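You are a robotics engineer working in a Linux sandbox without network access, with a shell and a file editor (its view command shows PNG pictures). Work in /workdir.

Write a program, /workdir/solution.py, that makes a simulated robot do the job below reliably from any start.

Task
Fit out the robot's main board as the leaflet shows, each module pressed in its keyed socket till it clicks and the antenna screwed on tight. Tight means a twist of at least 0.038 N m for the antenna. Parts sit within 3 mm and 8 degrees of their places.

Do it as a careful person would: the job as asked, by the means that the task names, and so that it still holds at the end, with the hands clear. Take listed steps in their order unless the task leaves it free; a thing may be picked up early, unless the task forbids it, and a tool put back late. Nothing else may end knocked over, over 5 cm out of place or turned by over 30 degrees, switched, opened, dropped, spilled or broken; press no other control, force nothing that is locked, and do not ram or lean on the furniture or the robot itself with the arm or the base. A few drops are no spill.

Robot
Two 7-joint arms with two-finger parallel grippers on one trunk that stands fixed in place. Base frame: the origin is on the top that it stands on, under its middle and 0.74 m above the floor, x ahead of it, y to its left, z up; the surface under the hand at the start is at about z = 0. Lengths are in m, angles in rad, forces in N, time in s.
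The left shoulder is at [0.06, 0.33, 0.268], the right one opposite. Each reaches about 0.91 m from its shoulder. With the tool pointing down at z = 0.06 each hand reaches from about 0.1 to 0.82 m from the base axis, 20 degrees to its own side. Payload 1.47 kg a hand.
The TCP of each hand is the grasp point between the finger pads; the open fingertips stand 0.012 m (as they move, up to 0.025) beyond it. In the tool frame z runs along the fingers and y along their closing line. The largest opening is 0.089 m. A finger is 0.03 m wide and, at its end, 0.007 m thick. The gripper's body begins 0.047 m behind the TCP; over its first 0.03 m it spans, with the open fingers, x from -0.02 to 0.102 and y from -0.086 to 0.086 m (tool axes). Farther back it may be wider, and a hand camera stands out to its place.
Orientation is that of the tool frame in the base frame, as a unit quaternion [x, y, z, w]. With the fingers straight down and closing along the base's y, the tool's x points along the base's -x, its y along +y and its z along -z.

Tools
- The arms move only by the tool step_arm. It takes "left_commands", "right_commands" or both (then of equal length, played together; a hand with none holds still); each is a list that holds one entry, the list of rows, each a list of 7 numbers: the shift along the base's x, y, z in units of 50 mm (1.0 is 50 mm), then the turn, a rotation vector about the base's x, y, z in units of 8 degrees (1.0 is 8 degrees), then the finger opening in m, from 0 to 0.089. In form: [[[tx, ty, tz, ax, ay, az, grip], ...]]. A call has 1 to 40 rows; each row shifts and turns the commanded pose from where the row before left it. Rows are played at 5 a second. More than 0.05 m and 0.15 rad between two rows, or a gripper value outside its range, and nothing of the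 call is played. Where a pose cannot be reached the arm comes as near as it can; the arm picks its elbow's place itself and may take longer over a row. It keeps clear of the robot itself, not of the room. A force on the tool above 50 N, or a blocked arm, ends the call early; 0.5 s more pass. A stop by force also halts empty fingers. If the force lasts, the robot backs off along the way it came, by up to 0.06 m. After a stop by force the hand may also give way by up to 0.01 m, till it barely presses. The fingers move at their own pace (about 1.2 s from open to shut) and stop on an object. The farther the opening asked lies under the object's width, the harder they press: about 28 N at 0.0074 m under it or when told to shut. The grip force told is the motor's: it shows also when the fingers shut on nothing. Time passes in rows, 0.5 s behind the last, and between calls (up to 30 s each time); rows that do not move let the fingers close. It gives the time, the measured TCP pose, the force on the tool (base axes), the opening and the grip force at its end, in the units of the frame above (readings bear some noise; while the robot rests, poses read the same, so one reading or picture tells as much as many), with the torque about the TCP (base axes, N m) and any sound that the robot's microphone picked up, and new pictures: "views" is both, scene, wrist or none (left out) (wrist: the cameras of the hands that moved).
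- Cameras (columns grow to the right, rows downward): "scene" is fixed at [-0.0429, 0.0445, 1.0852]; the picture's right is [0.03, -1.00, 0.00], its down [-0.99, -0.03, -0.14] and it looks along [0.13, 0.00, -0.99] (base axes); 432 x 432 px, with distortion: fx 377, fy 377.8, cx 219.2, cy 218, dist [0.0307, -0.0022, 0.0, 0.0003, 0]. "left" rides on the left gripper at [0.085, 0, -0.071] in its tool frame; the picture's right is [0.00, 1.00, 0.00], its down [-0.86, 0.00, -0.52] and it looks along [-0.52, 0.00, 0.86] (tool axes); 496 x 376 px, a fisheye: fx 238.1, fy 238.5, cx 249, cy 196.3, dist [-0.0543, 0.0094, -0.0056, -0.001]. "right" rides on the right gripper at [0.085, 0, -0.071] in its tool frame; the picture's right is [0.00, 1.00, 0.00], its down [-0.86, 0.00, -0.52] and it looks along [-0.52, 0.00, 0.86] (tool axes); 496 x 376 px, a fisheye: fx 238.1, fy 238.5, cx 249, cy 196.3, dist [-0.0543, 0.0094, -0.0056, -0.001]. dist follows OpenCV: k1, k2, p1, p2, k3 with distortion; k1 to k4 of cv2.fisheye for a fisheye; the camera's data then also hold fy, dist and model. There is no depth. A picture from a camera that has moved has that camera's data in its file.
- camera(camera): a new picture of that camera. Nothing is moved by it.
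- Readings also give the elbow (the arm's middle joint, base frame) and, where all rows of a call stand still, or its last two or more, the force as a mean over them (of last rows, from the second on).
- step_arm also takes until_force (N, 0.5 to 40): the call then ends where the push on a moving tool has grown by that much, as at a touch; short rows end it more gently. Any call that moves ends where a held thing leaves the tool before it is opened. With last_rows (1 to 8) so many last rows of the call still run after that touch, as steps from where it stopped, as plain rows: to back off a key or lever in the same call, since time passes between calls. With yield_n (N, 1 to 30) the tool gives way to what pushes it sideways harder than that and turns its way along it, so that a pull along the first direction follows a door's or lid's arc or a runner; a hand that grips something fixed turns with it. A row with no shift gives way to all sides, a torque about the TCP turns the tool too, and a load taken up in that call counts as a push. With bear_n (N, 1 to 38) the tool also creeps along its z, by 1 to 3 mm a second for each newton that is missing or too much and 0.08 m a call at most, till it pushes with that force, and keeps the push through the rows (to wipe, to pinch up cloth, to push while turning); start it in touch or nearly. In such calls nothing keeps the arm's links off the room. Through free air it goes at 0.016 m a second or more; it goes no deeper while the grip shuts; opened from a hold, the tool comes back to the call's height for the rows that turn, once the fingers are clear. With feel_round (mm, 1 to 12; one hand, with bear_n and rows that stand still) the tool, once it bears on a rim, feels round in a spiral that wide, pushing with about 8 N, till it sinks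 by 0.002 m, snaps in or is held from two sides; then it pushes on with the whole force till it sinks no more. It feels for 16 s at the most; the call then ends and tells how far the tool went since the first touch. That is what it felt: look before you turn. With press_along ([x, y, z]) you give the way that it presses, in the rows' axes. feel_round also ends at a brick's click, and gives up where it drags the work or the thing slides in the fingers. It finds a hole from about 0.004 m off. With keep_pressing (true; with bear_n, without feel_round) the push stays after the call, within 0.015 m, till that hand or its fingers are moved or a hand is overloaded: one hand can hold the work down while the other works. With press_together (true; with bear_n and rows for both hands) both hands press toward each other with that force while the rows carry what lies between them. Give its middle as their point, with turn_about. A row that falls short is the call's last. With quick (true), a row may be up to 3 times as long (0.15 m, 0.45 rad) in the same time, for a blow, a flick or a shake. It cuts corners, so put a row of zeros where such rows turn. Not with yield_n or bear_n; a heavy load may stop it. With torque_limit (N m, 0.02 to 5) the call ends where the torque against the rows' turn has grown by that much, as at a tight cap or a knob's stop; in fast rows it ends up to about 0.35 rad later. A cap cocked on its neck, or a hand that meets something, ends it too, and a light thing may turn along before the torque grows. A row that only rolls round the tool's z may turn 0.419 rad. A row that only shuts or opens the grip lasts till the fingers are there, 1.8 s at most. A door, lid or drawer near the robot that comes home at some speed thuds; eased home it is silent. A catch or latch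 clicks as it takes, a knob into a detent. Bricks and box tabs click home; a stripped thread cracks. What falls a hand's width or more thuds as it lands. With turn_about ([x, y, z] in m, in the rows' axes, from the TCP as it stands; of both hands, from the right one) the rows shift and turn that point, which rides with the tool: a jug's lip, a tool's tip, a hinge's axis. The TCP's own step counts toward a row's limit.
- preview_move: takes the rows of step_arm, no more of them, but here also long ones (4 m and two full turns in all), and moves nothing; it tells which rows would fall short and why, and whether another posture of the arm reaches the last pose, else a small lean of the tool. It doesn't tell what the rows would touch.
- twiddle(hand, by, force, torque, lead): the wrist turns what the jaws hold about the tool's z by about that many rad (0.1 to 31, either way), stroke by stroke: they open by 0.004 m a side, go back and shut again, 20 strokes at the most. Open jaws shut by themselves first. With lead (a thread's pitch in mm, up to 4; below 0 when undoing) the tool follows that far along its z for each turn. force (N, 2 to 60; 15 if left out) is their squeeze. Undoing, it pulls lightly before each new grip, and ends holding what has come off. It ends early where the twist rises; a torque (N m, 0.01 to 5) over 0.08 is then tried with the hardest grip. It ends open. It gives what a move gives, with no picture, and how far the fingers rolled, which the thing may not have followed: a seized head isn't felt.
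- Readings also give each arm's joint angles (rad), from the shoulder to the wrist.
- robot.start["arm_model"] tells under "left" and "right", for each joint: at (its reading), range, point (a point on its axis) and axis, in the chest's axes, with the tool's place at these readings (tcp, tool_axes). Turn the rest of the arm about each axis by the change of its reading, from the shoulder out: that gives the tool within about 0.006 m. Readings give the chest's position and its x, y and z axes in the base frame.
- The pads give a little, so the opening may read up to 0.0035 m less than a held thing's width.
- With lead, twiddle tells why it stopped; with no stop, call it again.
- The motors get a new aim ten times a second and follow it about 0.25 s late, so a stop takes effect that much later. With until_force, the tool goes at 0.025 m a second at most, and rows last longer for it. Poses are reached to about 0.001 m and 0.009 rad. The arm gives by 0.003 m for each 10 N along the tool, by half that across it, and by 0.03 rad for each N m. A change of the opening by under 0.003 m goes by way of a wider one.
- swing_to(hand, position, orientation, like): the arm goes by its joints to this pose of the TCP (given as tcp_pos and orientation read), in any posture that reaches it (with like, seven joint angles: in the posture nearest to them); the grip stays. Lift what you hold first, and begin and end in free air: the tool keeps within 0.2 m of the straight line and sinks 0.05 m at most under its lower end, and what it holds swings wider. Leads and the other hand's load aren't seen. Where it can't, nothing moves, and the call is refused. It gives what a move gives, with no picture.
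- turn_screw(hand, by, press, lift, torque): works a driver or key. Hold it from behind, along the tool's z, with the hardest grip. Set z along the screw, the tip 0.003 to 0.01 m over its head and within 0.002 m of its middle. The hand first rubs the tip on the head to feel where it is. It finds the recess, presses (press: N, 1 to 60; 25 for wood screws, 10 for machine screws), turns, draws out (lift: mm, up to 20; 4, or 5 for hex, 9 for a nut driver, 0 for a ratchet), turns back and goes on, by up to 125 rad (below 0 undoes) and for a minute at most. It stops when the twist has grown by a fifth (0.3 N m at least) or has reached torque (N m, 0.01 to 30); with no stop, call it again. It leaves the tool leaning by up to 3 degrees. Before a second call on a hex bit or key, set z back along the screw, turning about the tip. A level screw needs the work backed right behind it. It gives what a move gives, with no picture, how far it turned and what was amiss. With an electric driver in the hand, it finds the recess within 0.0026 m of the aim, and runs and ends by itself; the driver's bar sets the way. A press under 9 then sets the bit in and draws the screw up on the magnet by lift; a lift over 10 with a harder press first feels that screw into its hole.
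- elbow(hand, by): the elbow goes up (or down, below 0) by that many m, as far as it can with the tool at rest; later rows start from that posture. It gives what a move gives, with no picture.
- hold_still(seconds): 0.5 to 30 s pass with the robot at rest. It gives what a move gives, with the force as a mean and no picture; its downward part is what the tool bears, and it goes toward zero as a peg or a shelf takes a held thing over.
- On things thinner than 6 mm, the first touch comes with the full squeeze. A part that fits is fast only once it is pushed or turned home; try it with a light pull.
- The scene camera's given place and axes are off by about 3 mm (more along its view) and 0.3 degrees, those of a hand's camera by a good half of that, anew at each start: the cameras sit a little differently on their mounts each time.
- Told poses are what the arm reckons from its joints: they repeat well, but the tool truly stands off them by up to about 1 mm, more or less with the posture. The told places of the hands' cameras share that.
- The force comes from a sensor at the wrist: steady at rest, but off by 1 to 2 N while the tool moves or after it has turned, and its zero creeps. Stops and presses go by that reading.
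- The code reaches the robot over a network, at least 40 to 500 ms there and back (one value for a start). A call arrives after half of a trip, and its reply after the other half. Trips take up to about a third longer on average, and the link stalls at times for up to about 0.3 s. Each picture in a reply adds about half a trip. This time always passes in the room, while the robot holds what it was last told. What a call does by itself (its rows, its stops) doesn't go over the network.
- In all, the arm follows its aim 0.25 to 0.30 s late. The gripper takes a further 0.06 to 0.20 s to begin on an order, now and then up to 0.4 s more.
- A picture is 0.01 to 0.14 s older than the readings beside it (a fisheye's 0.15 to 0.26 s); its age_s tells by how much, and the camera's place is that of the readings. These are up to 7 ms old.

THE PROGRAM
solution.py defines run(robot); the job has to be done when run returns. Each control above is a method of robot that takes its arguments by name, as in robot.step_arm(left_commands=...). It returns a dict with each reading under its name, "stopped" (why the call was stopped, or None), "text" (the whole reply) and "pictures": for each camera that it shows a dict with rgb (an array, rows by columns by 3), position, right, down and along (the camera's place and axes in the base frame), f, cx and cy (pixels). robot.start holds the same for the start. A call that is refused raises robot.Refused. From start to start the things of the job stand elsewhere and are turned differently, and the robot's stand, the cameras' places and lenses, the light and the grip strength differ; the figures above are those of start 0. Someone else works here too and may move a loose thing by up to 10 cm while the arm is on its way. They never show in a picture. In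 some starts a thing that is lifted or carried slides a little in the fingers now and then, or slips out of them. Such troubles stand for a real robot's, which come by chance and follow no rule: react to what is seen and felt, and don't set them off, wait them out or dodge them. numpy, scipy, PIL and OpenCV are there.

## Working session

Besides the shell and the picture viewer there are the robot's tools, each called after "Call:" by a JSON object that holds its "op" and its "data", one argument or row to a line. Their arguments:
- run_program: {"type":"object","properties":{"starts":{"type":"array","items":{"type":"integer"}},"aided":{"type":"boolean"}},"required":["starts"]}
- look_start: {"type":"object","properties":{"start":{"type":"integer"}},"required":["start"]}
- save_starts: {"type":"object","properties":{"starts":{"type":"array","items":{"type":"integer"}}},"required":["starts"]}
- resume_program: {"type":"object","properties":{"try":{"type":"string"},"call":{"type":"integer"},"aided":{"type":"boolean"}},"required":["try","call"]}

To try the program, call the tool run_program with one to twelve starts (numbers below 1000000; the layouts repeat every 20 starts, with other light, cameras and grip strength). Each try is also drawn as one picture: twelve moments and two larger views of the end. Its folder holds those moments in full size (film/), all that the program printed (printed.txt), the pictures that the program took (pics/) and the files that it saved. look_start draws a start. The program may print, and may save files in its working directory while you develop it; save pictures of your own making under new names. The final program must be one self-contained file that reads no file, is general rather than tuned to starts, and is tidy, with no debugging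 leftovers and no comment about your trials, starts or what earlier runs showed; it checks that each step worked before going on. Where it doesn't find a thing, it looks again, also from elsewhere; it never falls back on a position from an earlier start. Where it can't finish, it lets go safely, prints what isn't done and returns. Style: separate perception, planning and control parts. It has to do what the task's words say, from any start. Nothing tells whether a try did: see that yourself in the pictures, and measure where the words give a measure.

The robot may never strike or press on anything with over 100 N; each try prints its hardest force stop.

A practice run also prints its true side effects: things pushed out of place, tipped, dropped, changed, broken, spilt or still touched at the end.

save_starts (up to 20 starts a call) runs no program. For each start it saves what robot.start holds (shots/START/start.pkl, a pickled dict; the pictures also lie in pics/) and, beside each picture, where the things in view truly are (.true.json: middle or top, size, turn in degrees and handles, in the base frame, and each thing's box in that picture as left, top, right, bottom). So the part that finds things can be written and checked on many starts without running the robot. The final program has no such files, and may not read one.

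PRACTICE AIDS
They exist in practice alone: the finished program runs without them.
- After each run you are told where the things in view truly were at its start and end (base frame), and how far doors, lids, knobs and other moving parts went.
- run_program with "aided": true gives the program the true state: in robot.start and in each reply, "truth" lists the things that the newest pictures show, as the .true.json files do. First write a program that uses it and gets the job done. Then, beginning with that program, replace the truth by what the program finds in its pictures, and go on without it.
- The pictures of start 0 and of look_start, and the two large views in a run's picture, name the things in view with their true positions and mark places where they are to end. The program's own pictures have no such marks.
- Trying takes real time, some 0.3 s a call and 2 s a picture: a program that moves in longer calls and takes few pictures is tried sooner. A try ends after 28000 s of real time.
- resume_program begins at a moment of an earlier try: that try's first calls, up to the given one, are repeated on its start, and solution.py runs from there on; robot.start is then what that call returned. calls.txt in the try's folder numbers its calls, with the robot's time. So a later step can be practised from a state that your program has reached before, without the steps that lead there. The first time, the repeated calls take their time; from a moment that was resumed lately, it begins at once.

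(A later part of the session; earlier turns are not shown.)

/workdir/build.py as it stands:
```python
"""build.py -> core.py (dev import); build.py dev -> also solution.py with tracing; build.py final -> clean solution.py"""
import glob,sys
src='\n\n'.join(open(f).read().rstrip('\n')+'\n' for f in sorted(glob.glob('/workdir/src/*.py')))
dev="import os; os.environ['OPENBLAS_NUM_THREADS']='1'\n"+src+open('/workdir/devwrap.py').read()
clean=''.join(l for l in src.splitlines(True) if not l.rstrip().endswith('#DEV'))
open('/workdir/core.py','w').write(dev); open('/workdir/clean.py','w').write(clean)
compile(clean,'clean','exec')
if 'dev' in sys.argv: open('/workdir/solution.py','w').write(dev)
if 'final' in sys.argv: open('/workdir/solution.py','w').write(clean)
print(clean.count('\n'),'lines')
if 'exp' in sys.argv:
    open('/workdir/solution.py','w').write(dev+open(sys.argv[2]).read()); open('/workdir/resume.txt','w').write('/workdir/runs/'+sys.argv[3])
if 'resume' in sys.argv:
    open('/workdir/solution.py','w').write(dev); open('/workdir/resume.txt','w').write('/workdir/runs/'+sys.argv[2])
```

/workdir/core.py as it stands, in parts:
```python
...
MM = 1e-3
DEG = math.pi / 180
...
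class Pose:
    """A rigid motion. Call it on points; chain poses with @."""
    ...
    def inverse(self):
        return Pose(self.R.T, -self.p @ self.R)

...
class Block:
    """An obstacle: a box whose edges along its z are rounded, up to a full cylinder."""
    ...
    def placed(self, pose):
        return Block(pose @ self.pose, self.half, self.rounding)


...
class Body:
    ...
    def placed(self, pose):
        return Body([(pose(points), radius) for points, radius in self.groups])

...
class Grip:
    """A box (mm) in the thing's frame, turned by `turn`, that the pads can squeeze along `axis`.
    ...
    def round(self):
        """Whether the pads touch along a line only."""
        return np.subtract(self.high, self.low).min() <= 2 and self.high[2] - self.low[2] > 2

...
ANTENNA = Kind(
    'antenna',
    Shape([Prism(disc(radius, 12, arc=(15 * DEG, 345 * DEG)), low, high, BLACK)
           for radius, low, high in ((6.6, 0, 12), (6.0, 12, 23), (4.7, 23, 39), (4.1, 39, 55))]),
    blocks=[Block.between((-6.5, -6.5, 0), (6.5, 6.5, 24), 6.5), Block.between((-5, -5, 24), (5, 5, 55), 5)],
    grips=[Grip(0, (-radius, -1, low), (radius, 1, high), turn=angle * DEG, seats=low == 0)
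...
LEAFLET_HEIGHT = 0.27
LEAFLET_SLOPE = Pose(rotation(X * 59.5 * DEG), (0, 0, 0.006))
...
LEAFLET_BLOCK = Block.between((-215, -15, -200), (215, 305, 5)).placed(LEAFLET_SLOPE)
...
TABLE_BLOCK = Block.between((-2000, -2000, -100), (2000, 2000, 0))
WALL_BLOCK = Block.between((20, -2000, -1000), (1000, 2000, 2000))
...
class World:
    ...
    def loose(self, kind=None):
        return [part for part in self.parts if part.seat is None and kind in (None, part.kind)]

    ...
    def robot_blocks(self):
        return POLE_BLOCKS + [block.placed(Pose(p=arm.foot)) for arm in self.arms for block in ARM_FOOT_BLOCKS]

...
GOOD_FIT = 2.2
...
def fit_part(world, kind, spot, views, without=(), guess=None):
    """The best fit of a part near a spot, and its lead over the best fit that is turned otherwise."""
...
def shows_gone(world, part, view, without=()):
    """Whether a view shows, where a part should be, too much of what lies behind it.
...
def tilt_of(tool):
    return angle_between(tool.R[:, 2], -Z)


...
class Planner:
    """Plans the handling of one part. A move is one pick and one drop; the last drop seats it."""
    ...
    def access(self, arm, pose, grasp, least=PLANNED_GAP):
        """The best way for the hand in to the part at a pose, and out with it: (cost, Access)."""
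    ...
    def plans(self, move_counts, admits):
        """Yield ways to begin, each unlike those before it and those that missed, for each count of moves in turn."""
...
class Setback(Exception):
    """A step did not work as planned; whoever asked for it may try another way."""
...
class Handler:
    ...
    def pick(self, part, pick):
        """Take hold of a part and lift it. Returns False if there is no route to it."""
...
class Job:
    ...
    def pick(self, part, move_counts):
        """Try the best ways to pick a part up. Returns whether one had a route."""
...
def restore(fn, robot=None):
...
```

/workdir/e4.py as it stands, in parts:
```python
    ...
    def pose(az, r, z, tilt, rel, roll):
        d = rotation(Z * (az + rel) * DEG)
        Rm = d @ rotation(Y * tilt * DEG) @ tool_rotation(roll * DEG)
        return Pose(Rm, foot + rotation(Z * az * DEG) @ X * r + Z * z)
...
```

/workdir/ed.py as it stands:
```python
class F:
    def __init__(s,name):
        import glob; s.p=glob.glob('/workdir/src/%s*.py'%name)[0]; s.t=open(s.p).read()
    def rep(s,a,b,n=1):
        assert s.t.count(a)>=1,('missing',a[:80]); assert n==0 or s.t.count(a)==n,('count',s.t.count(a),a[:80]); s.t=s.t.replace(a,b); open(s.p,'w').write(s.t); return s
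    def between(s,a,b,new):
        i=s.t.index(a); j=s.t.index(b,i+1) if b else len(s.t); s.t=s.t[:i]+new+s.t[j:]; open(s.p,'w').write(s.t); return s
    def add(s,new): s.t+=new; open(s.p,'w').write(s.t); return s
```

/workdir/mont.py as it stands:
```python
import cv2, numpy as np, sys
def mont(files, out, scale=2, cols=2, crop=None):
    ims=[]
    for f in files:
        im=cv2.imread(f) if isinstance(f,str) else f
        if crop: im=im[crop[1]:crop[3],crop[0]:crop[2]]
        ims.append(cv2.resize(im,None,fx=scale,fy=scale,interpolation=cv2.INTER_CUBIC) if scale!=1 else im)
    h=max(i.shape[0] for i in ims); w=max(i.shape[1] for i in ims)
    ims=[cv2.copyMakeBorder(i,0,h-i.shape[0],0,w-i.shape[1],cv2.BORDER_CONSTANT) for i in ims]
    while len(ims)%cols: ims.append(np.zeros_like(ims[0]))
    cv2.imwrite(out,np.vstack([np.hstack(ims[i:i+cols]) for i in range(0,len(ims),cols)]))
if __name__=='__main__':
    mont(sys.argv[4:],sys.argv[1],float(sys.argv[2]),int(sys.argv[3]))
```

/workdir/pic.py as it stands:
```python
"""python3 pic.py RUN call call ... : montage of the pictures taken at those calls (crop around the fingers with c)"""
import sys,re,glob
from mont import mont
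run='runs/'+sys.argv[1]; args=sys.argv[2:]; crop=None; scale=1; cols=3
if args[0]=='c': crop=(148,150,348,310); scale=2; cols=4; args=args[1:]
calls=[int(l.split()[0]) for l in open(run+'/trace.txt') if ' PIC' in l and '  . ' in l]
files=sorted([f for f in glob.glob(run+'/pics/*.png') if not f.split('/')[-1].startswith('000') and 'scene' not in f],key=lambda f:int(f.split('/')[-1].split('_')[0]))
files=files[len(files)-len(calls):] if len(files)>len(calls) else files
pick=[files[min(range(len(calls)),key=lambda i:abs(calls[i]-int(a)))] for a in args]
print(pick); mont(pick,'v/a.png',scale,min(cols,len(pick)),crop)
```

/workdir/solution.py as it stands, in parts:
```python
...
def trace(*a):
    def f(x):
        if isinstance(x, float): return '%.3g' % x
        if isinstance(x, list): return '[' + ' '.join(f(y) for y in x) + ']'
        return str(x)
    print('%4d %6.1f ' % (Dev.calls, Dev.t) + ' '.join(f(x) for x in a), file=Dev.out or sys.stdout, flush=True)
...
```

View /workdir/v/a.png

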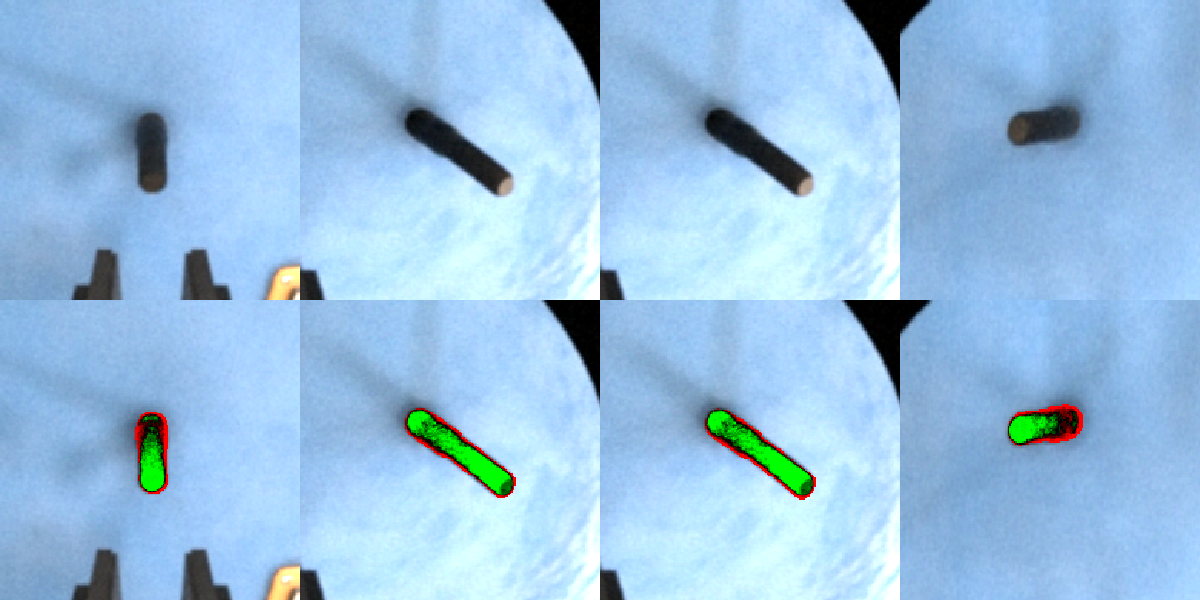

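```bash
cd /workdir; cat src/36_tracking.py; python3 pic.py 048_start225 397 401 >/dev/null; cp v/a.png v/b.png; python3 pic.py 048_start220 624 628 > /dev/null; python3 mont.py v/a.png 1 1 v/b.png v/a.png; ls runs/048_start225/ck_* | tail -32 | head -8;  ls runs/048_start220/ck_06*
```

```text
# ======================================================================================
# Perception: keeping track of things that have been found
# ======================================================================================

FAINT_FIT = -0.6


def near(kind, pose, other, shift, turn):
    """Whether two poses of a part are as good as the same."""
    return norm(pose(kind.shape.middle) - other(kind.shape.middle)) < shift and (
        angle_between(pose.R[:, 2], other.R[:, 2]) if kind is ANTENNA else pose.angle_to(other)) < turn


def shows_gone(world, part, view, without=()):
    """Whether a view shows, where a part should be, too much of what lies behind it.
    Bare metal may mirror the mat, so it takes more after each false alarm."""
    sighting, = sightings_of(world, part.kind, part.middle, [view], [part, *without])
    pixels, colours = sighting.cover(part.kind.shape, part.pose)
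    bare = (sighting.gain(pixels, colours) < -2) & (sighting.expected.take(pixels) > 0)
    trace('      bare', part.kind.name, 'share %.2f of %d, gain %.1f' % (bare.sum() / (len(pixels) + 1), len(pixels), sighting.gain(pixels, colours).sum() / (len(pixels) + 1))) if bare.sum() > 0.1 * len(pixels) else None #DEV
    return bare.sum() > min(0.22 + 0.15 * part.false_alarms, 0.6) * len(pixels) + 60


def clutter(world, part, views):
    """The share of the rim round a part in which the views show something unknown."""
    strange, count = 0, 1
    for sighting in sightings_of(world, part.kind, part.middle, views, [part], USUAL_LIGHT):
        distance, beside = norm(part.middle - sighting.camera.p), np.ones(sighting.cells.shape, np.uint8)
        beside.flat[sighting.cover(part.kind.shape, part.pose)[0]] = 0
        away = cv2.distanceTransform(beside, cv2.DIST_L2, 3) * distance / sighting.view.lens.focal[0]
        rim = (away > 2 * MM) & (away < 8 * MM) & (sighting.depth > distance - 0.03)
        strange, count = strange + (sighting.expected[rim] < -1.5).sum(), count + rim.sum()
    return strange / count


def as_seen(shape, pose, sightings, belief=None):
    """The fit of a shape near a pose, placed as the last view has it: each arm is a little off."""
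    pose = refine(shape, pose, sightings, belief)
    return Fit(pose.shifted(sightings[-1].shift), *evidence(shape, pose, sightings))


def track_part(world, part, view):
    """A resting part's pose as a new view has it."""
    sightings = sightings_of(world, part.kind, part.middle, part.views[-2:] + [view], [part])
    fit = as_seen(part.kind.shape, part.pose, sightings, Belief(part.pose, (2 * MM,) * 3, (0.3 * DEG, 0.3 * DEG, DEG)))
    return settled(world, part.kind, fit.pose, [part])


def track_bench(world, views, spot, reach):
    """The bench's pose near a spot, as the last view has it."""
    sightings = [Sighting(view, world.things([BENCH]) + view.hand, spot, reach, ANY_LIGHT) for view in views]
    belief = Belief(world.bench, (1.5 * MM, 1.5 * MM, 0.5 * MM), (0.03 * DEG, 0.03 * DEG, 0.15 * DEG))
    return as_seen(BENCH, world.bench, sightings, belief).pose


def track_place(world, pose, views):
    """A pose on the board, as the last view has it."""
    return track_bench(world, views, pose.p + 0.01 * Z, 0.06) @ world.bench.inverse @ pose


def track_post(world, seat, view):
    """The antenna's seat as a close view has it, where its height is known."""
    tower = [part for part in world.seated() if part.kind in (PROCESSOR, RADIO)]
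    sightings = [Sighting(view, world.things(tower) + view.hand, seat.p - 0.02 * Z, 0.05, ANY_LIGHT)]
    starts = [Pose(world.bench.R, seat.p + (x, y, 0)) for x, y in itertools.product((-3 * MM, 0, 3 * MM), repeat=2)]
    fits = [as_seen(TOWER, start, sightings, Belief(start, (3 * MM, 3 * MM, 0.1 * MM), (0.2 * DEG, 0.2 * DEG, DEG)))
            for start in starts]
    trace('post', [(round(f.quality, 2), ((f.pose.p - seat.p) / MM).round(1).tolist()) for f in sorted(fits, key=lambda f: -f.gain)[:4]]) #DEV
    return Pose(seat.R, max(fits, key=lambda fit: fit.gain).pose.p)


def shows_seated(world, part, views):
    """Whether the views show a part in its place on the board, against which it may stand out but faintly."""
    if not views:
        return False
    place = track_place(world, part.pose, views)
    sightings = sightings_of(world, part.kind, part.middle, views, [part])
    fit = as_seen(part.kind.shape, place, sightings, Belief(place, (2 * MM,) * 3, (3 * DEG,) * 3))
    trace('sits', part.kind.name, 'q %.1f area %d' % (fit.quality, fit.area), offset(place, fit.pose, part.kind.shape), compare(part.kind, fit.pose)) #DEV
    return fit.quality > FAINT_FIT and near(part.kind, fit.pose, place, 4 * MM, 8 * DEG)


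def track_held(world, part, view, grip):
    """The fit of a part between the fingers: where it was, unless it has clearly slid on the pads.
    One camera cannot tell every such shift from every other, so it is taken to slide downward."""
    shape, closing = part.kind.shape, view.tool.R[:, 1]
    down = unit(closing * closing[2] - Z)
    axes = np.array([np.cross(closing, down), closing, down]).T
    sightings = sightings_of(world, part.kind, part.middle, [view], [part])
    twist = (1.5 if grip.round else 0.2) * DEG

    def fitted(pose, slide):
        belief = Belief(pose, (0.3 * MM, 0.3 * MM, slide), (twist, 0.2 * DEG, twist), axes)
        return as_seen(shape, pose, sightings, belief)

    shifts = np.arange(2, 16)[:, None] * MM * down
    scores = rough_scores(shape, round(shape.reach / 10, 4), sightings, np.array([part.pose.R] * len(shifts)),
                          part.middle + shifts)
    firm, slid = fitted(part.pose, 0.3 * MM), fitted(part.pose.shifted(shifts[np.argmax(scores)]), 2 * MM)
    trace('held', 'firm %.0f slid %.0f area %d' % (firm.gain, slid.gain, firm.area), *[offset(part.pose, f.pose, shape, axes) for f in (firm, slid)]) #DEV
    snapshot('held', world, part, view, grip) #DEV
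    sunk = (slid.pose.p - firm.pose.p) @ down > 1.5 * MM
    return slid if sunk and slid.gain > firm.gain + 0.02 * abs(firm.gain) + 150 else firm
runs/048_start225/ck_0381.pkl
runs/048_start225/ck_0386.pkl
runs/048_start225/ck_0392.pkl
runs/048_start225/ck_0397.pkl
runs/048_start225/ck_0401.pkl
runs/048_start225/ck_0405.pkl
runs/048_start225/ck_0409.pkl
runs/048_start225/ck_0413.pkl
runs/048_start220/ck_0601.pkl
runs/048_start220/ck_0620.pkl
runs/048_start220/ck_0624.pkl
runs/048_start220/ck_0628.pkl
runs/048_start220/ck_0632.pkl
runs/048_start220/ck_0636.pkl
runs/048_start220/ck_0640.pkl
runs/048_start220/ck_0644.pkl
runs/048_start220/ck_0648.pkl
runs/048_start220/ck_0652.pkl
runs/048_start220/ck_0656.pkl
runs/048_start220/ck_0660.pkl
runs/048_start220/ck_0664.pkl
runs/048_start220/ck_0668.pkl
runs/048_start220/ck_0672.pkl
runs/048_start220/ck_0676.pkl
runs/048_start220/ck_0680.pkl
runs/048_start220/ck_0684.pkl
runs/048_start220/ck_0688.pkl
```

View /workdir/v/a.png

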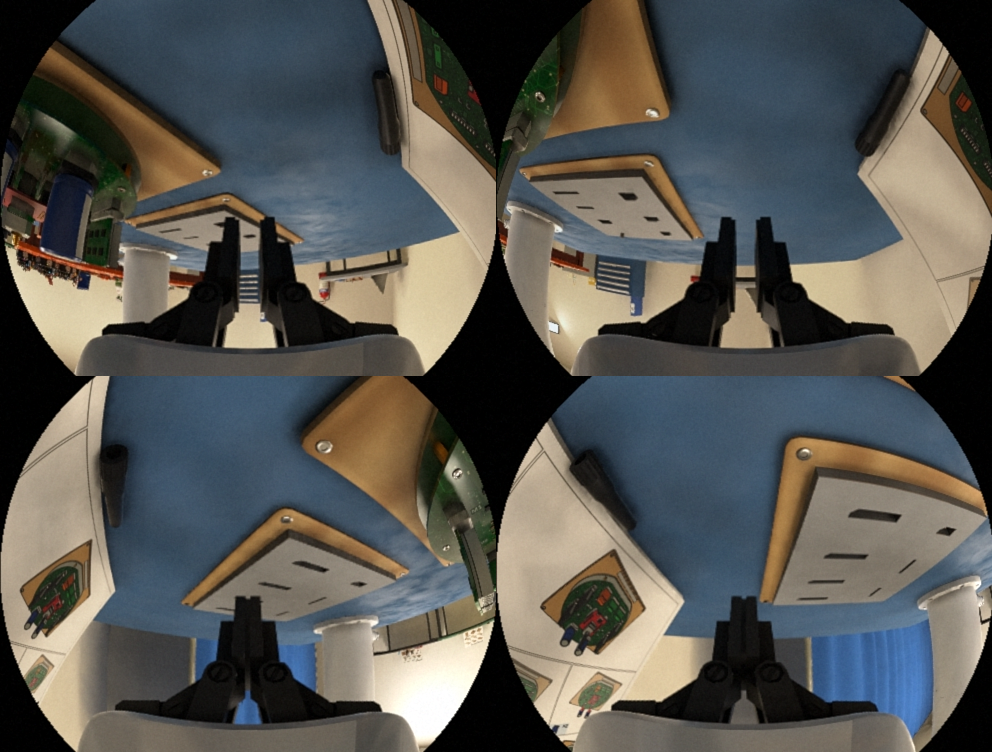

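```bash
cd /workdir; grep -n "class Grip" -A48 src/20_models.py; grep -n "Grip(2" -B1 -A1 src/20_models.py; grep -n "^LEAFLET" -B3 -A6 src/20_models.py; cat src/25_world.py | sed -n 1,101p
```

```text
156:class Grip:
157-    """A box (mm) in the thing's frame, turned by `turn`, that the pads can squeeze along `axis`.
158-    Held so, the thing can be pressed home if the grip `seats`, and turned over if it `tips`."""
159-    axis: int
160-    low: tuple
161-    high: tuple
162-    turn: float = 0.0
163-    seats: bool = True
164-    tips: bool = True
165-
166-    @property
167-    def width(self):
168-        return (self.high[self.axis] - self.low[self.axis]) * MM
169-
170-    @property
171-    def closing(self):
172-        return rotation(Z * self.turn)[:, self.axis]
173-
174-    @property
175-    def round(self):
176-        """Whether the pads touch along a line only."""
177-        return np.subtract(self.high, self.low).min() <= 2 and self.high[2] - self.low[2] > 2
178-
179-    @property
180-    def thin(self):
181-        """Whether, with the thing lying, the fingertips have to go right down to get past its middle."""
182-        return self.round and self.width < 10 * MM
183-
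184-    @functools.cached_property
185-    def face(self):
186-        """Points on the squeezed faces, midway between them."""
187-        spans = [np.linspace(a, b, math.ceil((b - a) / 2) + 1) for a, b in zip(self.low, self.high)]
188-        spans[self.axis] = [np.mean(spans[self.axis])]
189-        return np.array(list(itertools.product(*spans))) @ rotation(Z * self.turn).T * MM
190-
191-
192-@dataclass(eq=False)
193-class Kind:
194-    """A kind of thing to fit. Its origin is the middle of its plug's underside, z is up.
195-
196-    `marks` are the colours that give it away. It `stands` if it can be set down on its plug. Turned
197-    by one of its `twins` it still fits its socket; turned by one of its `lookalikes` it does not,
198-    but looks much the same.
199-    """
200-    name: str
201-    shape: Shape
202-    blocks: list
203-    grips: list
204-    seats: list
272-    grips=[Grip(0, (-8, -11, 6), (8, 7.5, 15.6)), Grip(1, (-8, -11, 6), (4.5, 11, 15.6)),
273:           Grip(2, (-4, -8, 0), (4, 8, 16), seats=False)],
274-    seats=[(0, 4, 27)], marks=(PURPLE, WHITE))
--
293-    grips=[Grip(0, (-11, -9, 6), (11, 5, 28)), Grip(1, (-11, -9, 6), (7, 9, 28)),
294:           Grip(2, (-8, -6, 0), (8, 6, 28), seats=False)],
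295-    seats=[(36, -58, 27)], marks=(ORANGE,), lookalikes=quarter_turns(Z) + quarter_turns(Y, 17))
--
303-    grips=[Grip(1, (-14.5, -4, 6), (14.5, 4, 28)), Grip(0, (-14.5, -4, 6), (14.5, 4, 28), seats=False),
304:           Grip(2, (-12, -2.5, 0), (12, 2.5, 28), seats=False, tips=False)],
305-    seats=[(0, -60, 27), (-36, -60, 27)], marks=(LIME,), stands=False,
--
324-    grips=[Grip(0, (-5.7, -19, 12), (5.5, 19, 41.5)), Grip(1, (-5, -20, 12), (5.5, 20, 41.5), seats=False),
325:           Grip(2, (-3, -15, 0), (3, 15, 41.5), seats=False)],
326-    seats=[(x, y, 27) for x in (-64, 64) for y in (25, -25)], marks=(GREEN, FINS),
374-                   for plug, at in SOCKETS])
375-
376-# The leaflet leans back on a stand. Its origin is the middle of its foot edge, y points behind it.
377:LEAFLET_HEIGHT = 0.27
378:LEAFLET_SLOPE = Pose(rotation(X * 59.5 * DEG), (0, 0, 0.006))
379:LEAFLET = Shape([Prism([(0, 0), (193, 0), (151, 262), (0, 6)], -210, 210, PAPER, pose=Pose(np.array([Y, Z, X]).T))])
380:LEAFLET_ON_MAT = Shape(LEAFLET.prisms + [Prism(rectangle(660, 60, at=(0, -38)), -1, 0, MAT)]
381-                       + [Prism(rectangle(115, 140, at=(x, 66)), -1, 0, MAT) for x in (-272, 272)])
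382:LEAFLET_BLOCK = Block.between((-215, -15, -200), (215, 305, 5)).placed(LEAFLET_SLOPE)
383-
384-# The table top, the wall behind it, and the robot's own fixed parts: the camera pole and the arms' feet.
385-TABLE_BLOCK = Block.between((-2000, -2000, -100), (2000, 2000, 0))
386-WALL_BLOCK = Block.between((20, -2000, -1000), (1000, 2000, 2000))
387-ROOM_AHEAD = 0.63
388-POLE_BLOCKS = [Block.between((-52, -52, 0), (52, 52, 60), 52), Block.between((-36, -36, 0), (36, 36, 100), 36),
@dataclass(eq=False)
class Part:
    """One thing to fit, and what is known of it. `views` and `misses` are from since it was last picked up."""
    kind: Kind
    pose: Pose
    views: list = field(default_factory=list)
    misses: list = field(default_factory=list)
    doubt: float = 2 * MM
    lead: float = 0.0
    seat: int | None = None
    suspect: bool = False
    false_alarms: int = 0
    failures: int = 0

    @property
    def middle(self):
        return self.pose(self.kind.shape.middle)

    @property
    def blocks(self):
        blocks = [block.placed(self.pose) for block in self.kind.blocks]
        return [Block(b.pose, b.half + self.doubt, b.rounding + self.doubt) for b in blocks]


@dataclass(eq=False)
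class World:
    """All that has been found so far."""
    arms: list
    table: Shape | None = None
    bench: Pose | None = None
    leaflet: Pose | None = None
    parts: list = field(default_factory=list)
    hazards: list = field(default_factory=list)

    def seat_pose(self, kind, seat):
        return self.bench @ Pose(p=np.array(kind.seats[seat]) * MM)

    def free_seats(self, kind):
        taken = {part.seat for part in self.parts if part.kind is kind}
        return [seat for seat in range(len(kind.seats)) if seat not in taken]

    def missing(self):
        """The kinds of which not all have been found."""
        return [kind for kind in STEPS if sum(part.kind is kind for part in self.parts) < len(kind.seats)]

    def loose(self, kind=None):
        return [part for part in self.parts if part.seat is None and kind in (None, part.kind)]

    def seated(self):
        return [part for part in self.parts if part.seat is not None]

    def robot_blocks(self):
        return POLE_BLOCKS + [block.placed(Pose(p=arm.foot)) for arm in self.arms for block in ARM_FOOT_BLOCKS]

    def shoulders(self):
        return Obstacles(ARM_COLUMN.placed(Pose(p=arm.foot)) for arm in self.arms)

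    def robot_shape(self):
        return shape_of(self.robot_blocks())

    def things(self, without=()):
        """Everything known that a camera may see, as (shape, pose) pairs."""
        fixed = [(self.table, Pose()), (self.robot_shape, Pose()), (BENCH, self.bench), (LEAFLET, self.leaflet)]
        parts = [(part.kind.shape, part.pose) for part in self.parts if part not in without]
        return [(shape, pose) for shape, pose in fixed + parts if shape and pose and shape not in without]

    def supports(self):
        """What a loose part may rest on."""
        return [TABLE_BLOCK] + [block.placed(self.bench) for block in BENCH_BLOCKS if self.bench]

    def height_at(self, spot):
        """The height of the mat or the bench at a spot."""
        supports = Obstacles(self.supports())
        above = np.c_[np.tile(spot[:2], (len(supports.p), 1)), supports.p[:, 0, 2]]
        return (supports.p + supports.half)[np.diag(supports.distances(above)) < 0, 0, 2].max()

    def part_blocks(self, without=()):
        return [block for part in self.parts if part not in without for block in part.blocks]

    def furniture(self):
        """The robot's fixed parts, the leaflet and the wall. Till the leaflet is found, the hands keep above
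        its height; the wall is taken to stand right behind the farthest thing seen."""
        seen = [self.table.corners[:, 0].max() if self.table else ROOM_AHEAD]
        seen += [self.leaflet(LEAFLET.corners)[:, 0].max()] if self.leaflet else []
        leaflet = LEAFLET_BLOCK.placed(self.leaflet) if self.leaflet else TABLE_BLOCK.placed(Pose(p=Z * LEAFLET_HEIGHT))
        return self.robot_blocks() + [leaflet, WALL_BLOCK.placed(Pose(p=X * max(seen)))]

    def inside(self, points):
        """How far points lie inside the table's edge."""
        top = self.table.prisms[0]
        return (top.offsets[:-2] - points @ top.normals[:-2].T).min(axis=-1)

    def blocks(self, without=()):
        """Everything known that stands in a hand's way."""
        return self.supports() + self.furniture() + self.hazards + self.part_blocks(without)

    def obstacles(self, arm, without=()):
        """What an arm has to keep clear of, once the other one has gone aside."""
        return Obstacles(self.blocks(without) + self.arms[arm is self.arms[0]].parked_blocks)
```

```bash
cd /workdir; python3 - <<'E'
from ed import F
F('20').rep("""           for radius, low, high in ((6.5, 0, 14), (4.4, 27, 45)) for angle in range(0, 180, 30)],
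""","""           for radius, low, high in ((6.5, 0, 14), (4.4, 27, 45)) for angle in range(0, 180, 30)]
    + [Grip(2, (-3, -3, 0), (3, 3, 55), seats=False, tips=False)],
""")
E
python3 build.py; cat > t37.py <<'E'
from core import *
import sys
for f in sys.argv[1:]:
    job,_,T=restore(f); W=job.world
    part=[p for p in W.parts if p.kind is ANTENNA][0]; part.misses=[]
    print(f, (W.leaflet.inverse(part.pose([(0,0,0),(0,0,.055)]))/MM).round(1))
    for m in (2,3,0):
        t=time.time(); pick=next(Planner(W,part).plans((m,),lambda k,a:True),None)
        print(m, pick and (pick.grasp.grip.axis, round(tilt_of(pick.access.tool)/DEG), pick.access.opening, pick.access.tool.p.round(3)), '%.0f s'%(time.time()-t))
E
python3 t37.py runs/048_start225/ck_0397.pkl runs/048_start220/ck_0624.pkl runs/048_start220/ck_0583.pkl
```

```text
2954 lines
runs/048_start225/ck_0397.pkl [[177.1  -7.5   6.9]
 [122.2  -5.5   4. ]]
2 None 1 s
3 None 10 s
0 None 10 s
runs/048_start220/ck_0624.pkl [[-16.9  -7.5   6.1]
 [-71.8  -8.4   3.2]]
2 None 0 s
3 None 9 s
0 None 10 sTraceback (most recent call last):
  File "/workdir/t37.py", line 4, in <module>
    job,_,T=restore(f); W=job.world
            ~~~~~~~^^^
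  File "/workdir/core.py", line 3045, in restore
    out = U(open(fn, 'rb')).load()
            ~~~~^^^^^^^^^^
FileNotFoundError: [Errno 2] No such file or directory: 'runs/048_start220/ck_0583.pkl'
```

```bash
cd /workdir; grep -n "LEAFLET_BLOCK" src/*.py; python3 - <<'E'
from ed import F
F('20').rep("""LEAFLET_BLOCK = Block.between((-215, -15, -200), (215, 305, 5)).placed(LEAFLET_SLOPE)
""","""LEAFLET_BLOCKS = [Block.between((-215, low, -200), (215, 305, margin)).placed(LEAFLET_SLOPE)
                  for low, margin in ((0, 0.5), (15, 5))]
""")
F('25').rep("""        leaflet = LEAFLET_BLOCK.placed(self.leaflet) if self.leaflet else TABLE_BLOCK.placed(Pose(p=Z * LEAFLET_HEIGHT))
        return self.robot_blocks() + [leaflet, WALL_BLOCK.placed(Pose(p=X * max(seen)))]
""","""        leaflet = ([block.placed(self.leaflet) for block in LEAFLET_BLOCKS] if self.leaflet
                   else [TABLE_BLOCK.placed(Pose(p=Z * LEAFLET_HEIGHT))])
        return self.robot_blocks() + leaflet + [WALL_BLOCK.placed(Pose(p=X * max(seen)))]
""")
E
python3 build.py; grep -n "furniture()" src/*.py; python3 t37.py runs/048_start225/ck_0397.pkl runs/048_start220/ck_0624.pkl
```

```text
src/20_models.py:383:LEAFLET_BLOCK = Block.between((-215, -15, -200), (215, 305, 5)).placed(LEAFLET_SLOPE)
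src/25_world.py:87:        leaflet = LEAFLET_BLOCK.placed(self.leaflet) if self.leaflet else TABLE_BLOCK.placed(Pose(p=Z * LEAFLET_HEIGHT))
2956 lines
src/25_world.py:98:        return self.supports() + self.furniture() + self.hazards + self.part_blocks(without)
src/34_finding.py:160:        if Obstacles(world.furniture() + world.hazards + world.part_blocks()).distances(spot).min() < 0.006:
src/55_grasp_planning.py:287:        headroom = Obstacles(self.world.furniture()).distances(places + 0.08 * Z).min(axis=0)
src/90_job.py:51:            self.scout.find_furniture()
runs/048_start225/ck_0397.pkl [[177.1  -7.5   6.9]
 [122.2  -5.5   4. ]]
2 None 1 s
3 (2, 3, 0.069, array([ 0.468, -0.141,  0.026])) 12 s
0 (2, 3, 0.069, array([ 0.468, -0.141,  0.026])) 11 s
runs/048_start220/ck_0624.pkl [[-16.9  -7.5   6.1]
 [-71.8  -8.4   3.2]]
2 None 0 s
3 (2, 3, 0.069, array([0.431, 0.16 , 0.027])) 12 s
0 (2, 3, 0.069, array([0.431, 0.16 , 0.027])) 11 s
```

```bash
cd /workdir; cat reg.sh; cat > t38.py <<'E'
from core import *
import sys,glob
for f in sys.argv[1:]:
    world,part,views,fit=restore(f)
    if part.kind is not ANTENNA: continue
    part.false_alarms=0
    new,lead=fit_part(world,part.kind,part.middle,views[-3:],[part],part.pose)
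    print(f[5:],'q %.1f -> %.1f'%(fit.quality,new.quality),'moved',((new.pose(ANTENNA.shape.middle)-fit.pose(ANTENNA.shape.middle))/MM).round(1),[bool(shows_gone(world,replace(part,pose=new.pose),v,[part])) for v in views[-3:]],new.pose(ANTENNA.shape.middle).round(3),flush=True)
E
L=$(for r in 048_start229 047_start205 047_start203; do grep "examine antenna" runs/$r/trace.txt | awk -v r=$r '{printf "runs/%s/snap_%04d_examine.pkl\n", r, $1}'; done); echo "$L" > o1.txt
python3 - <<'E'
from ed import F
F('28').rep("""            (0.15, (11, 14, 9), (0.33, 0.299, 0.144))],
""","""            (0.15, (11, 14, 9), (0.33, 0.299, 0.144)), (0.12, (16, 20, 25), (0.35, 0.050, 0.050))],
""")
E
python3 build.py; python3 t38.py $(head -28 o1.txt)
```

```text
python3 build.py; python3 reg.py 0 1 2 3 4 > o1.txt 2>&1 & python3 reg.py 5 6 7 8 9 > o2.txt 2>&1; wait; cat o1.txt o2.txt
2956 lines
048_start229/snap_0114_examine.pkl q 3.3 -> 3.4 moved [ 0.  -0.1 -0. ] [False, False] [ 0.303 -0.249  0.038]
048_start229/snap_0308_examine.pkl q 4.6 -> 4.6 moved [ 0.1 -0.1  0.1] [False, False] [0.38  0.166 0.007]
048_start229/snap_0323_examine.pkl q 2.6 -> 3.3 moved [-0.  -0.1 -0. ] [False, False] [0.459 0.46  0.027]
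048_start229/snap_0344_examine.pkl q 4.4 -> 4.4 moved [-0.  0.  0.] [False, False] [0.273 0.172 0.008]
048_start229/snap_0364_examine.pkl q 4.0 -> 4.0 moved [ 1.4 -0.5  0.6] [False, False] [0.276 0.173 0.008]
048_start229/snap_0374_examine.pkl q 4.0 -> 4.2 moved [-0.   0.  -0.1] [False, False] [0.228 0.181 0.005]
048_start229/snap_0388_examine.pkl q 3.5 -> 3.7 moved [-0.  0. -0.] [False, False] [ 0.48  -0.34   0.006]
   0    0.0       bare antenna share 0.13 of 1120, gain 0.6
048_start229/snap_0405_examine.pkl q 1.3 -> 2.5 moved [0.1 0.  0. ] [False, False] [ 0.479 -0.36   0.027]
   0    0.0       bare antenna share 0.15 of 997, gain 0.4
048_start229/snap_0407_examine.pkl q 1.2 -> 2.5 moved [ 0.  0. -0.] [False, False] [ 0.479 -0.36   0.027]
   0    0.0       bare antenna share 0.13 of 1868, gain 0.9
   0    0.0       bare antenna share 0.15 of 1955, gain 0.6
048_start229/snap_0894_examine.pkl q 1.6 -> 1.6 moved [0. 0. 0.] [False, False] [0.363 0.062 0.035]
   0    0.0       bare antenna share 0.14 of 1932, gain 0.6
   0    0.0       bare antenna share 0.13 of 1948, gain 0.8
048_start229/snap_0896_examine.pkl q 1.7 -> 1.6 moved [-0.3  0.8  1. ] [False, False] [0.363 0.062 0.034]
   0    0.0       bare antenna share 0.17 of 1768, gain 1.2
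   0    0.0       bare antenna share 0.15 of 1630, gain 0.1
048_start229/snap_0999_examine.pkl q 1.7 -> 1.8 moved [-1.4 -7.6 -3.6] [False, False] [0.363 0.042 0.033]
   0    0.0       bare antenna share 0.13 of 1687, gain 0.2
   0    0.0       bare antenna share 0.17 of 1735, gain 1.2
048_start229/snap_1001_examine.pkl q 1.7 -> 1.8 moved [-0.9 -7.2 -2.6] [False, False] [0.364 0.043 0.033]
047_start205/snap_0103_examine.pkl q 3.3 -> 3.3 moved [-0.1  0.1  0.1] [False, False] [ 0.253 -0.35   0.039]
047_start205/snap_0331_examine.pkl q 4.2 -> 4.2 moved [-0.  -0.  -0.1] [False, False] [ 0.259 -0.163  0.005]
047_start205/snap_0352_examine.pkl q 4.0 -> 4.0 moved [ 0.  0. -0.] [False, False] [ 0.124 -0.162  0.007]
047_start205/snap_0369_examine.pkl q 4.5 -> 4.5 moved [ 0. -0. -0.] [False, False] [0.461 0.42  0.007]
047_start205/snap_0390_examine.pkl q 3.2 -> 3.8 moved [-0. -0.  0.] [False, False] [0.44  0.42  0.027]
047_start205/snap_0410_examine.pkl q 4.2 -> 4.4 moved [-0.2  0.3 -0.8] [False, False] [0.208 0.065 0.006]
047_start205/snap_0424_examine.pkl q 4.4 -> 4.5 moved [-0.  0.  0.] [False, False] [0.401 0.42  0.007]
047_start205/snap_0441_examine.pkl q 3.3 -> 4.0 moved [0.  0.1 0. ] [False, False] [0.4   0.421 0.027]
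047_start205/snap_0461_examine.pkl q 4.0 -> 4.1 moved [-0.  -0.1 -0.1] [False, False] [0.261 0.085 0.011]
047_start205/snap_0476_examine.pkl q 3.9 -> 4.0 moved [0.9 0.1 0.6] [False, False] [0.168 0.094 0.006]
047_start205/snap_0501_examine.pkl q 2.8 -> 3.6 moved [ 0.  0. -0.] [False, False] [0.441 0.42  0.027]
047_start205/snap_0503_examine.pkl q 3.2 -> 3.9 moved [-0.1 -0.2  0. ] [False, False] [0.441 0.42  0.028]
   0    0.0       bare antenna share 0.12 of 1933, gain 1.3
   0    0.0       bare antenna share 0.41 of 712, gain -1.0
047_start205/snap_0530_examine.pkl q 2.2 -> 1.9 moved [-0.5  8.5  3.5] [False, True] [ 0.314 -0.039  0.037]
   0    0.0       bare antenna share 0.16 of 2124, gain 1.2
   0    0.0       bare antenna share 0.23 of 1883, gain -0.4
047_start205/snap_0534_examine.pkl q 1.6 -> 1.6 moved [-0. -0.  0.] [False, False] [ 0.314 -0.046  0.033]
   0    0.0       bare antenna share 0.25 of 1923, gain -0.5
   0    0.0       bare antenna share 0.37 of 1246, gain -0.5
047_start205/snap_0536_examine.pkl q 0.5 -> 0.5 moved [ 0. -0. -0.] [False, True] [ 0.316 -0.048  0.035]
```

```bash
cd /workdir; python3 - <<'E'
from ed import F
F('34').rep("""def views_of(spot, views, count, things=()):""",'''def convinces(kind, fit):
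    """Whether a fit is good enough to go by. Standing on the mat, the antenna mirrors it and shows more faintly."""
    faint = kind is ANTENNA and abs(fit.pose.R[2, 2]) > 0.9 and fit.pose(kind.hull)[:, 2].min() < 3 * MM
    return fit.quality > (GOOD_FIT / 2 if faint else GOOD_FIT)


def views_of(spot, views, count, things=()):''').rep("if fit and fit.quality > GOOD_FIT:","if fit and convinces(kind, fit):")
F('78').rep("if fit.quality < GOOD_FIT or any(gone):","if not convinces(part.kind, fit) or any(gone):")
F('90').rep("""        part.suspect = True
        raise Setback(f'there is no way to take hold of the {part.kind.name}')
""","""        part.suspect = True
        raise (Setback if part.failures < MOST_FAILURES else GiveUp)(
            f'there is no way to take hold of the {part.kind.name}')
""").rep("ROUNDS_PER_PART = 60\n","ROUNDS_PER_PART, MOST_FAILURES = 60, 8\n")
E
python3 build.py dev; cat resume.txt; sed -n 1,70p devwrap.py | grep -n -i "cap\|timeout"; grep -n "^39[5-9] " runs/048_start225/calls.txt; echo /workdir/runs/048_start225/ck_0397.pkl > resume.txt; cat > t39.py <<'E'
from core import *
job,calls,T=restore('runs/048_start225/ck_0397.pkl'); print(calls,[ (p.kind.name,p.failures,p.suspect) for p in job.world.loose()])
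E
python3 t39.py; grep -n "^ 39[67] " runs/048_start225/trace.txt | cut -c1-150
```

```text
2963 lines
/workdir/runs/x6:class Dev: calls = 0; t = 0.0; truth = {}; last = []; out = None; t0 = time.time(); pic = 0; cap = 2000
32:            if Dev.t > Dev.cap or time.time() - Dev.t0 > 1.5 * Dev.cap or os.path.exists('/workdir/STOP'): raise TimeoutError('dev cap')
395:395 1184.5 s step_arm
396:396 1185.1 s preview_move
397:397 1188.2 s step_arm
398:398 1215.6 s preview_move
399:399 1219.0 s step_arm
397 [('antenna', 1, True)]
705: 397 1188.2    . step_arm r 11  [ 402.9 -141.5   69.5] w 0.01 PIC 
706: 397 1188.2 go right [ 0.4034 -0.1425  0.0686] legs [9] twist 0.07
707: 397 1188.2 examine antenna q 3.7 lead 15039 [False False] at 0.480 -0.141 0.007 tilt 93 TRUE-EST(-1.4 0.1 -0.5 tilt 91 yaw -2.6)
708: 397 1188.2 SETBACK there is no way to take hold of the antenna
709: 397 1188.2 ROUND antenna real 1569 cpu 176
```

Call:
{"op": "resume_program", "data": {
  "try": "048_start225",
  "call": 397,
  "aided": true
}}

```text
start 225: the program ran to its end; ended at 1437 s after 59 calls; force stops 0; side effects: none; picture: runs/049_start225/film.png
truly, at the start (base frame, m): gyro module middle [0.227, -0.169, 0.008], turned -62.0 degrees; processor board middle [0.17, -0.36, 0.013], turned 67.0 degrees; fuse middle [0.408, 0.182, 0.014], turned -12.0 degrees; relay middle [0.425, -0.243, 0.014], turned 64.0 degrees; capacitor middle [0.299, -0.449, 0.023], turned 101.0 degrees; capacitor middle [0.238, -0.489, 0.023], turned -70.0 degrees; driver card middle [0.411, 0.282, 0.021], turned -97.0 degrees; driver card middle [0.091, -0.003, 0.021], turned 45.0 degrees; driver card middle [0.275, 0.077, 0.021], turned 94.0 degrees; driver card middle [0.324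, 0.331, 0.021], turned -58.0 degrees; radio module middle [0.36, -0.467, 0.013], turned 94.0 degrees; antenna middle [0.252, -0.349, 0.038], turned -90.0 degrees; leaflet middle [0.569, 0.016, 0.133], turned -85.0 degrees
truly, at the end (base frame, m): processor board middle [0.284, -0.05, 0.04], turned -90.0 degrees; fuse middle [0.22, -0.05, 0.04], turned 90.0 degrees; fuse middle [0.22, -0.014, 0.04], turned -90.0 degrees; relay middle [0.222, -0.086, 0.041], turned -90.0 degrees; capacitor middle [0.344, -0.026, 0.05], turned -89.0 degrees; capacitor middle [0.344, -0.074, 0.05], turned -89.0 degrees; driver card middle [0.255, -0.114, 0.047], turned -90.0 degrees; driver card middle [0.304, -0.114, 0.048], turned -89.0 degrees; driver card middle [0.255, 0.015, 0.048], turned -90.0 degrees; driver card middle [0.305, 0.014, 0.047], turned -90.0 degrees; radio module middle [0.292, -0.05, 0.061], turned -92.0 degrees; antenna middle [0.292, -0.049, 0.095], turned 134.0 degrees; leaflet middle [0.57, 0.016, 0.133], turned -85.0 degrees
The antenna is in its place.
Traceback (most recent call last):
  File "solution.py", line 2985, in run
    job.do()
    ~~~~~~^^
  File "solution.py", line 2852, in do
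    self.advance()
    ~~~~~~~~~~~~^^
  File "solution.py", line 2876, in advance
    self.handler.tighten(next(part for part in world.parts if part.kind is ANTENNA))
    ~~~~~~~~~~~~~~~~~~~~^^^^^^^^^^^^^^^^^^^^^^^^^^^^^^^^^^^^^^^^^^^^^^^^^^^^^^^^^^^^
  File "solution.py", line 2795, in tighten
    stops = stops + 1 if self.screw(arm, 1) else 0
                         ~~~~~~~~~~^^^^^^^^
  File "solution.py", line 2776, in screw
    reply = arm.read(arm.robot.twiddle(hand=arm.name, by=2 * math.pi * turns, force=15, torque=TIGHTENING,
                     ~~~~~~~~~~~~~~~~~^^^^^^^^^^^^^^^^^^^^^^^^^^^^^^^^^^^^^^^^^^^^^^^^^^^^^^^^^^^^^^^^^^^^
  File "solution.py", line 3024, in call
    if Dev.t > Dev.cap or time.time() - Dev.t0 > 1.5 * Dev.cap or os.path.exists('/workdir/STOP'): raise TimeoutError('dev cap')
                                                                                                   ^^^^^^^^^^^^^^^^^^^^^^^^^^^^^
TimeoutError: dev cap
DEV CAP
sim 1437 real 3030 cpu 31 calls 457
```

```bash
cd /workdir; grep -v "   \. \| go \|ROUND\|bare\|held firm\|spot\| sight " runs/049_start225/trace.txt | cut -c1-170 | head -40
python3 build.py final; python3 unused.py; cp solution.py final_v3.py; cp -r src src_bak_v3; grep -c "DEV\|trace(" solution.py; wc -l solution.py
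```

```text
 401 1196.0 examine antenna q 3.9 lead 16726 [False False] at 0.480 -0.141 0.006 tilt 93 TRUE-EST(-1.2 -0.1 0.2 tilt 91 yaw -2.6)
 401 1196.0 PICK antenna left moves 3 axis 2 tilt 3 opening 0.069 tcp [ 0.4682 -0.1403  0.0267]
 409 1232.2 sight_held antenna q 2.9 at 0.480 -0.139 0.025 tilt 93 TRUE-EST(-0.9 -0.7 0.5 tilt 94 yaw -13.1)
 409 1232.2 DROP antenna seat None tilt 3 part tilt 93 [0.44   0.3925 0.007 ]
 415 1251.7 sight_held antenna q 3.4 at 0.439 0.423 0.025 tilt 93 TRUE-EST(-0.8 -0.2 0.9 tilt 93 yaw -12.8)
 416 1255.2 put down at height -0.4 F [0.1, 0.3, 0.2] T [-0.03, 0.01, -0.01]
 418 1258.9 after release at 0.440 0.420 0.006 tilt 93 TRUE-EST(-1.0 -1.0 0.4 tilt 92 yaw -5.0)
 422 1266.6 examine antenna q 3.9 lead 16845 [False False] at 0.439 0.420 0.006 tilt 93 TRUE-EST(0.1 -0.7 -0.0 tilt 92 yaw -6.2)
 422 1266.6 PICK antenna left moves 2 axis 0 tilt 33 opening 0.0228 tcp [0.4386 0.4351 0.0309]
 428 1283.0 sight_held antenna q 2.4 at 0.439 0.419 0.026 tilt 93 TRUE-EST(-0.3 -1.3 0.0 tilt 92 yaw -10.1)
 428 1283.0 DROP antenna seat None tilt 60 part tilt 0 [ 0.44  0.42 -0.  ]
 430 1291.9 sight_held antenna q 1.6 at 0.442 0.421 0.075 tilt 0 TRUE-EST(0.3 -0.2 -1.1 tilt 1 yaw 76.0)
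 431 1296.2 put down at height 0.9 F [-0.1, -0.1, 0.5] T [0.01, 0.0, 0.01]
 433 1300.1 after release at 0.440 0.420 0.028 tilt 0 TRUE-EST(1.0 -1.0 0.5 tilt 0 yaw 76.0)
 437 1307.5 examine antenna q 3.2 lead 8694 [False False] at 0.440 0.419 0.027 tilt 0 TRUE-EST(0.9 -0.4 1.4 tilt 0 yaw 73.3)
 437 1307.5 PICK antenna left moves 1 axis 0 tilt 0 opening 0.027 tcp [0.4401 0.4194 0.0279]
 442 1325.2 sight_held antenna q 3.3 at 0.440 0.419 0.086 tilt 1 TRUE-EST(0.9 -0.0 1.1 tilt 0 yaw 73.2)
 442 1325.2 DROP antenna seat 0 tilt 1 part tilt 0 [ 0.2913 -0.0498  0.0671]
 444 1329.7 sight_held antenna q 2.7 at 0.291 -0.050 0.154 tilt 0 TRUE-EST(0.3 0.5 1.0 tilt 1 yaw 73.2)
 446 1337.0 sight_held antenna q 2.3 at 0.289 -0.050 0.100 tilt 0 TRUE-EST(-0.2 0.1 0.3 tilt 1 yaw 73.2)
 446 1337.0 touched post at [-2.1748  1.6412  5.1188]
 446 1337.0 post [(3.6, [-0.1, -0.2, 0.2]) (3.61, [-0.3, -0.2, 0.2]) (3.6, [-0.2, -0.1, 0.2]) (3.61, [-0.5, -0.2, 0.2])]
 448 1343.0 antenna [-0.8268 -1.145   2.4015] F [-0.1, -0.2, 0.2] T [-0.06, 0.01, 0.0]
 450 1347.3 sits antenna q 2.0 area 829 (mm -0.8 -0.2 -0.2 deg 2.5 0.1 0.1) at 0.291 -0.050 0.096 tilt 3 TRUE-EST(0.3 0.6 0.7 tilt 2 yaw 73.0)
2963 lines
once: ['__add__', '__call__', '__matmul__', 'numpy', 'run']
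attr never loaded: []
undefined: set()
long: []
1
2963 solution.py
```

```bash
cd /workdir; grep -n "DEV\|trace(" solution.py; head -22 solution.py; grep -n "open(\|pickle\|truth" solution.py | grep -v "opening\|set_open" | head; ls STOP 2>/dev/null; ps aux | grep -c "[s]olution.py"
```

```text
52:    angle = math.atan2(norm(sine), (np.trace(R) - 1) / 2)
"""Fit out the main board: twelve modules pressed into their sockets, then the antenna screwed on.

The file has five parts: geometry, models (what the things look like), perception (where they
are), planning (how to get at them) and control (doing it, and checking that it is done).
Lengths are in metres and angles in radians, except in the model tables, which are in mm.
"""
import copy
import functools
import heapq
import itertools
import math
import re
from dataclasses import dataclass, field, replace

import cv2
import numpy as np
from scipy import ndimage
from scipy.spatial import ConvexHull

cv2.setNumThreads(1)


0
```

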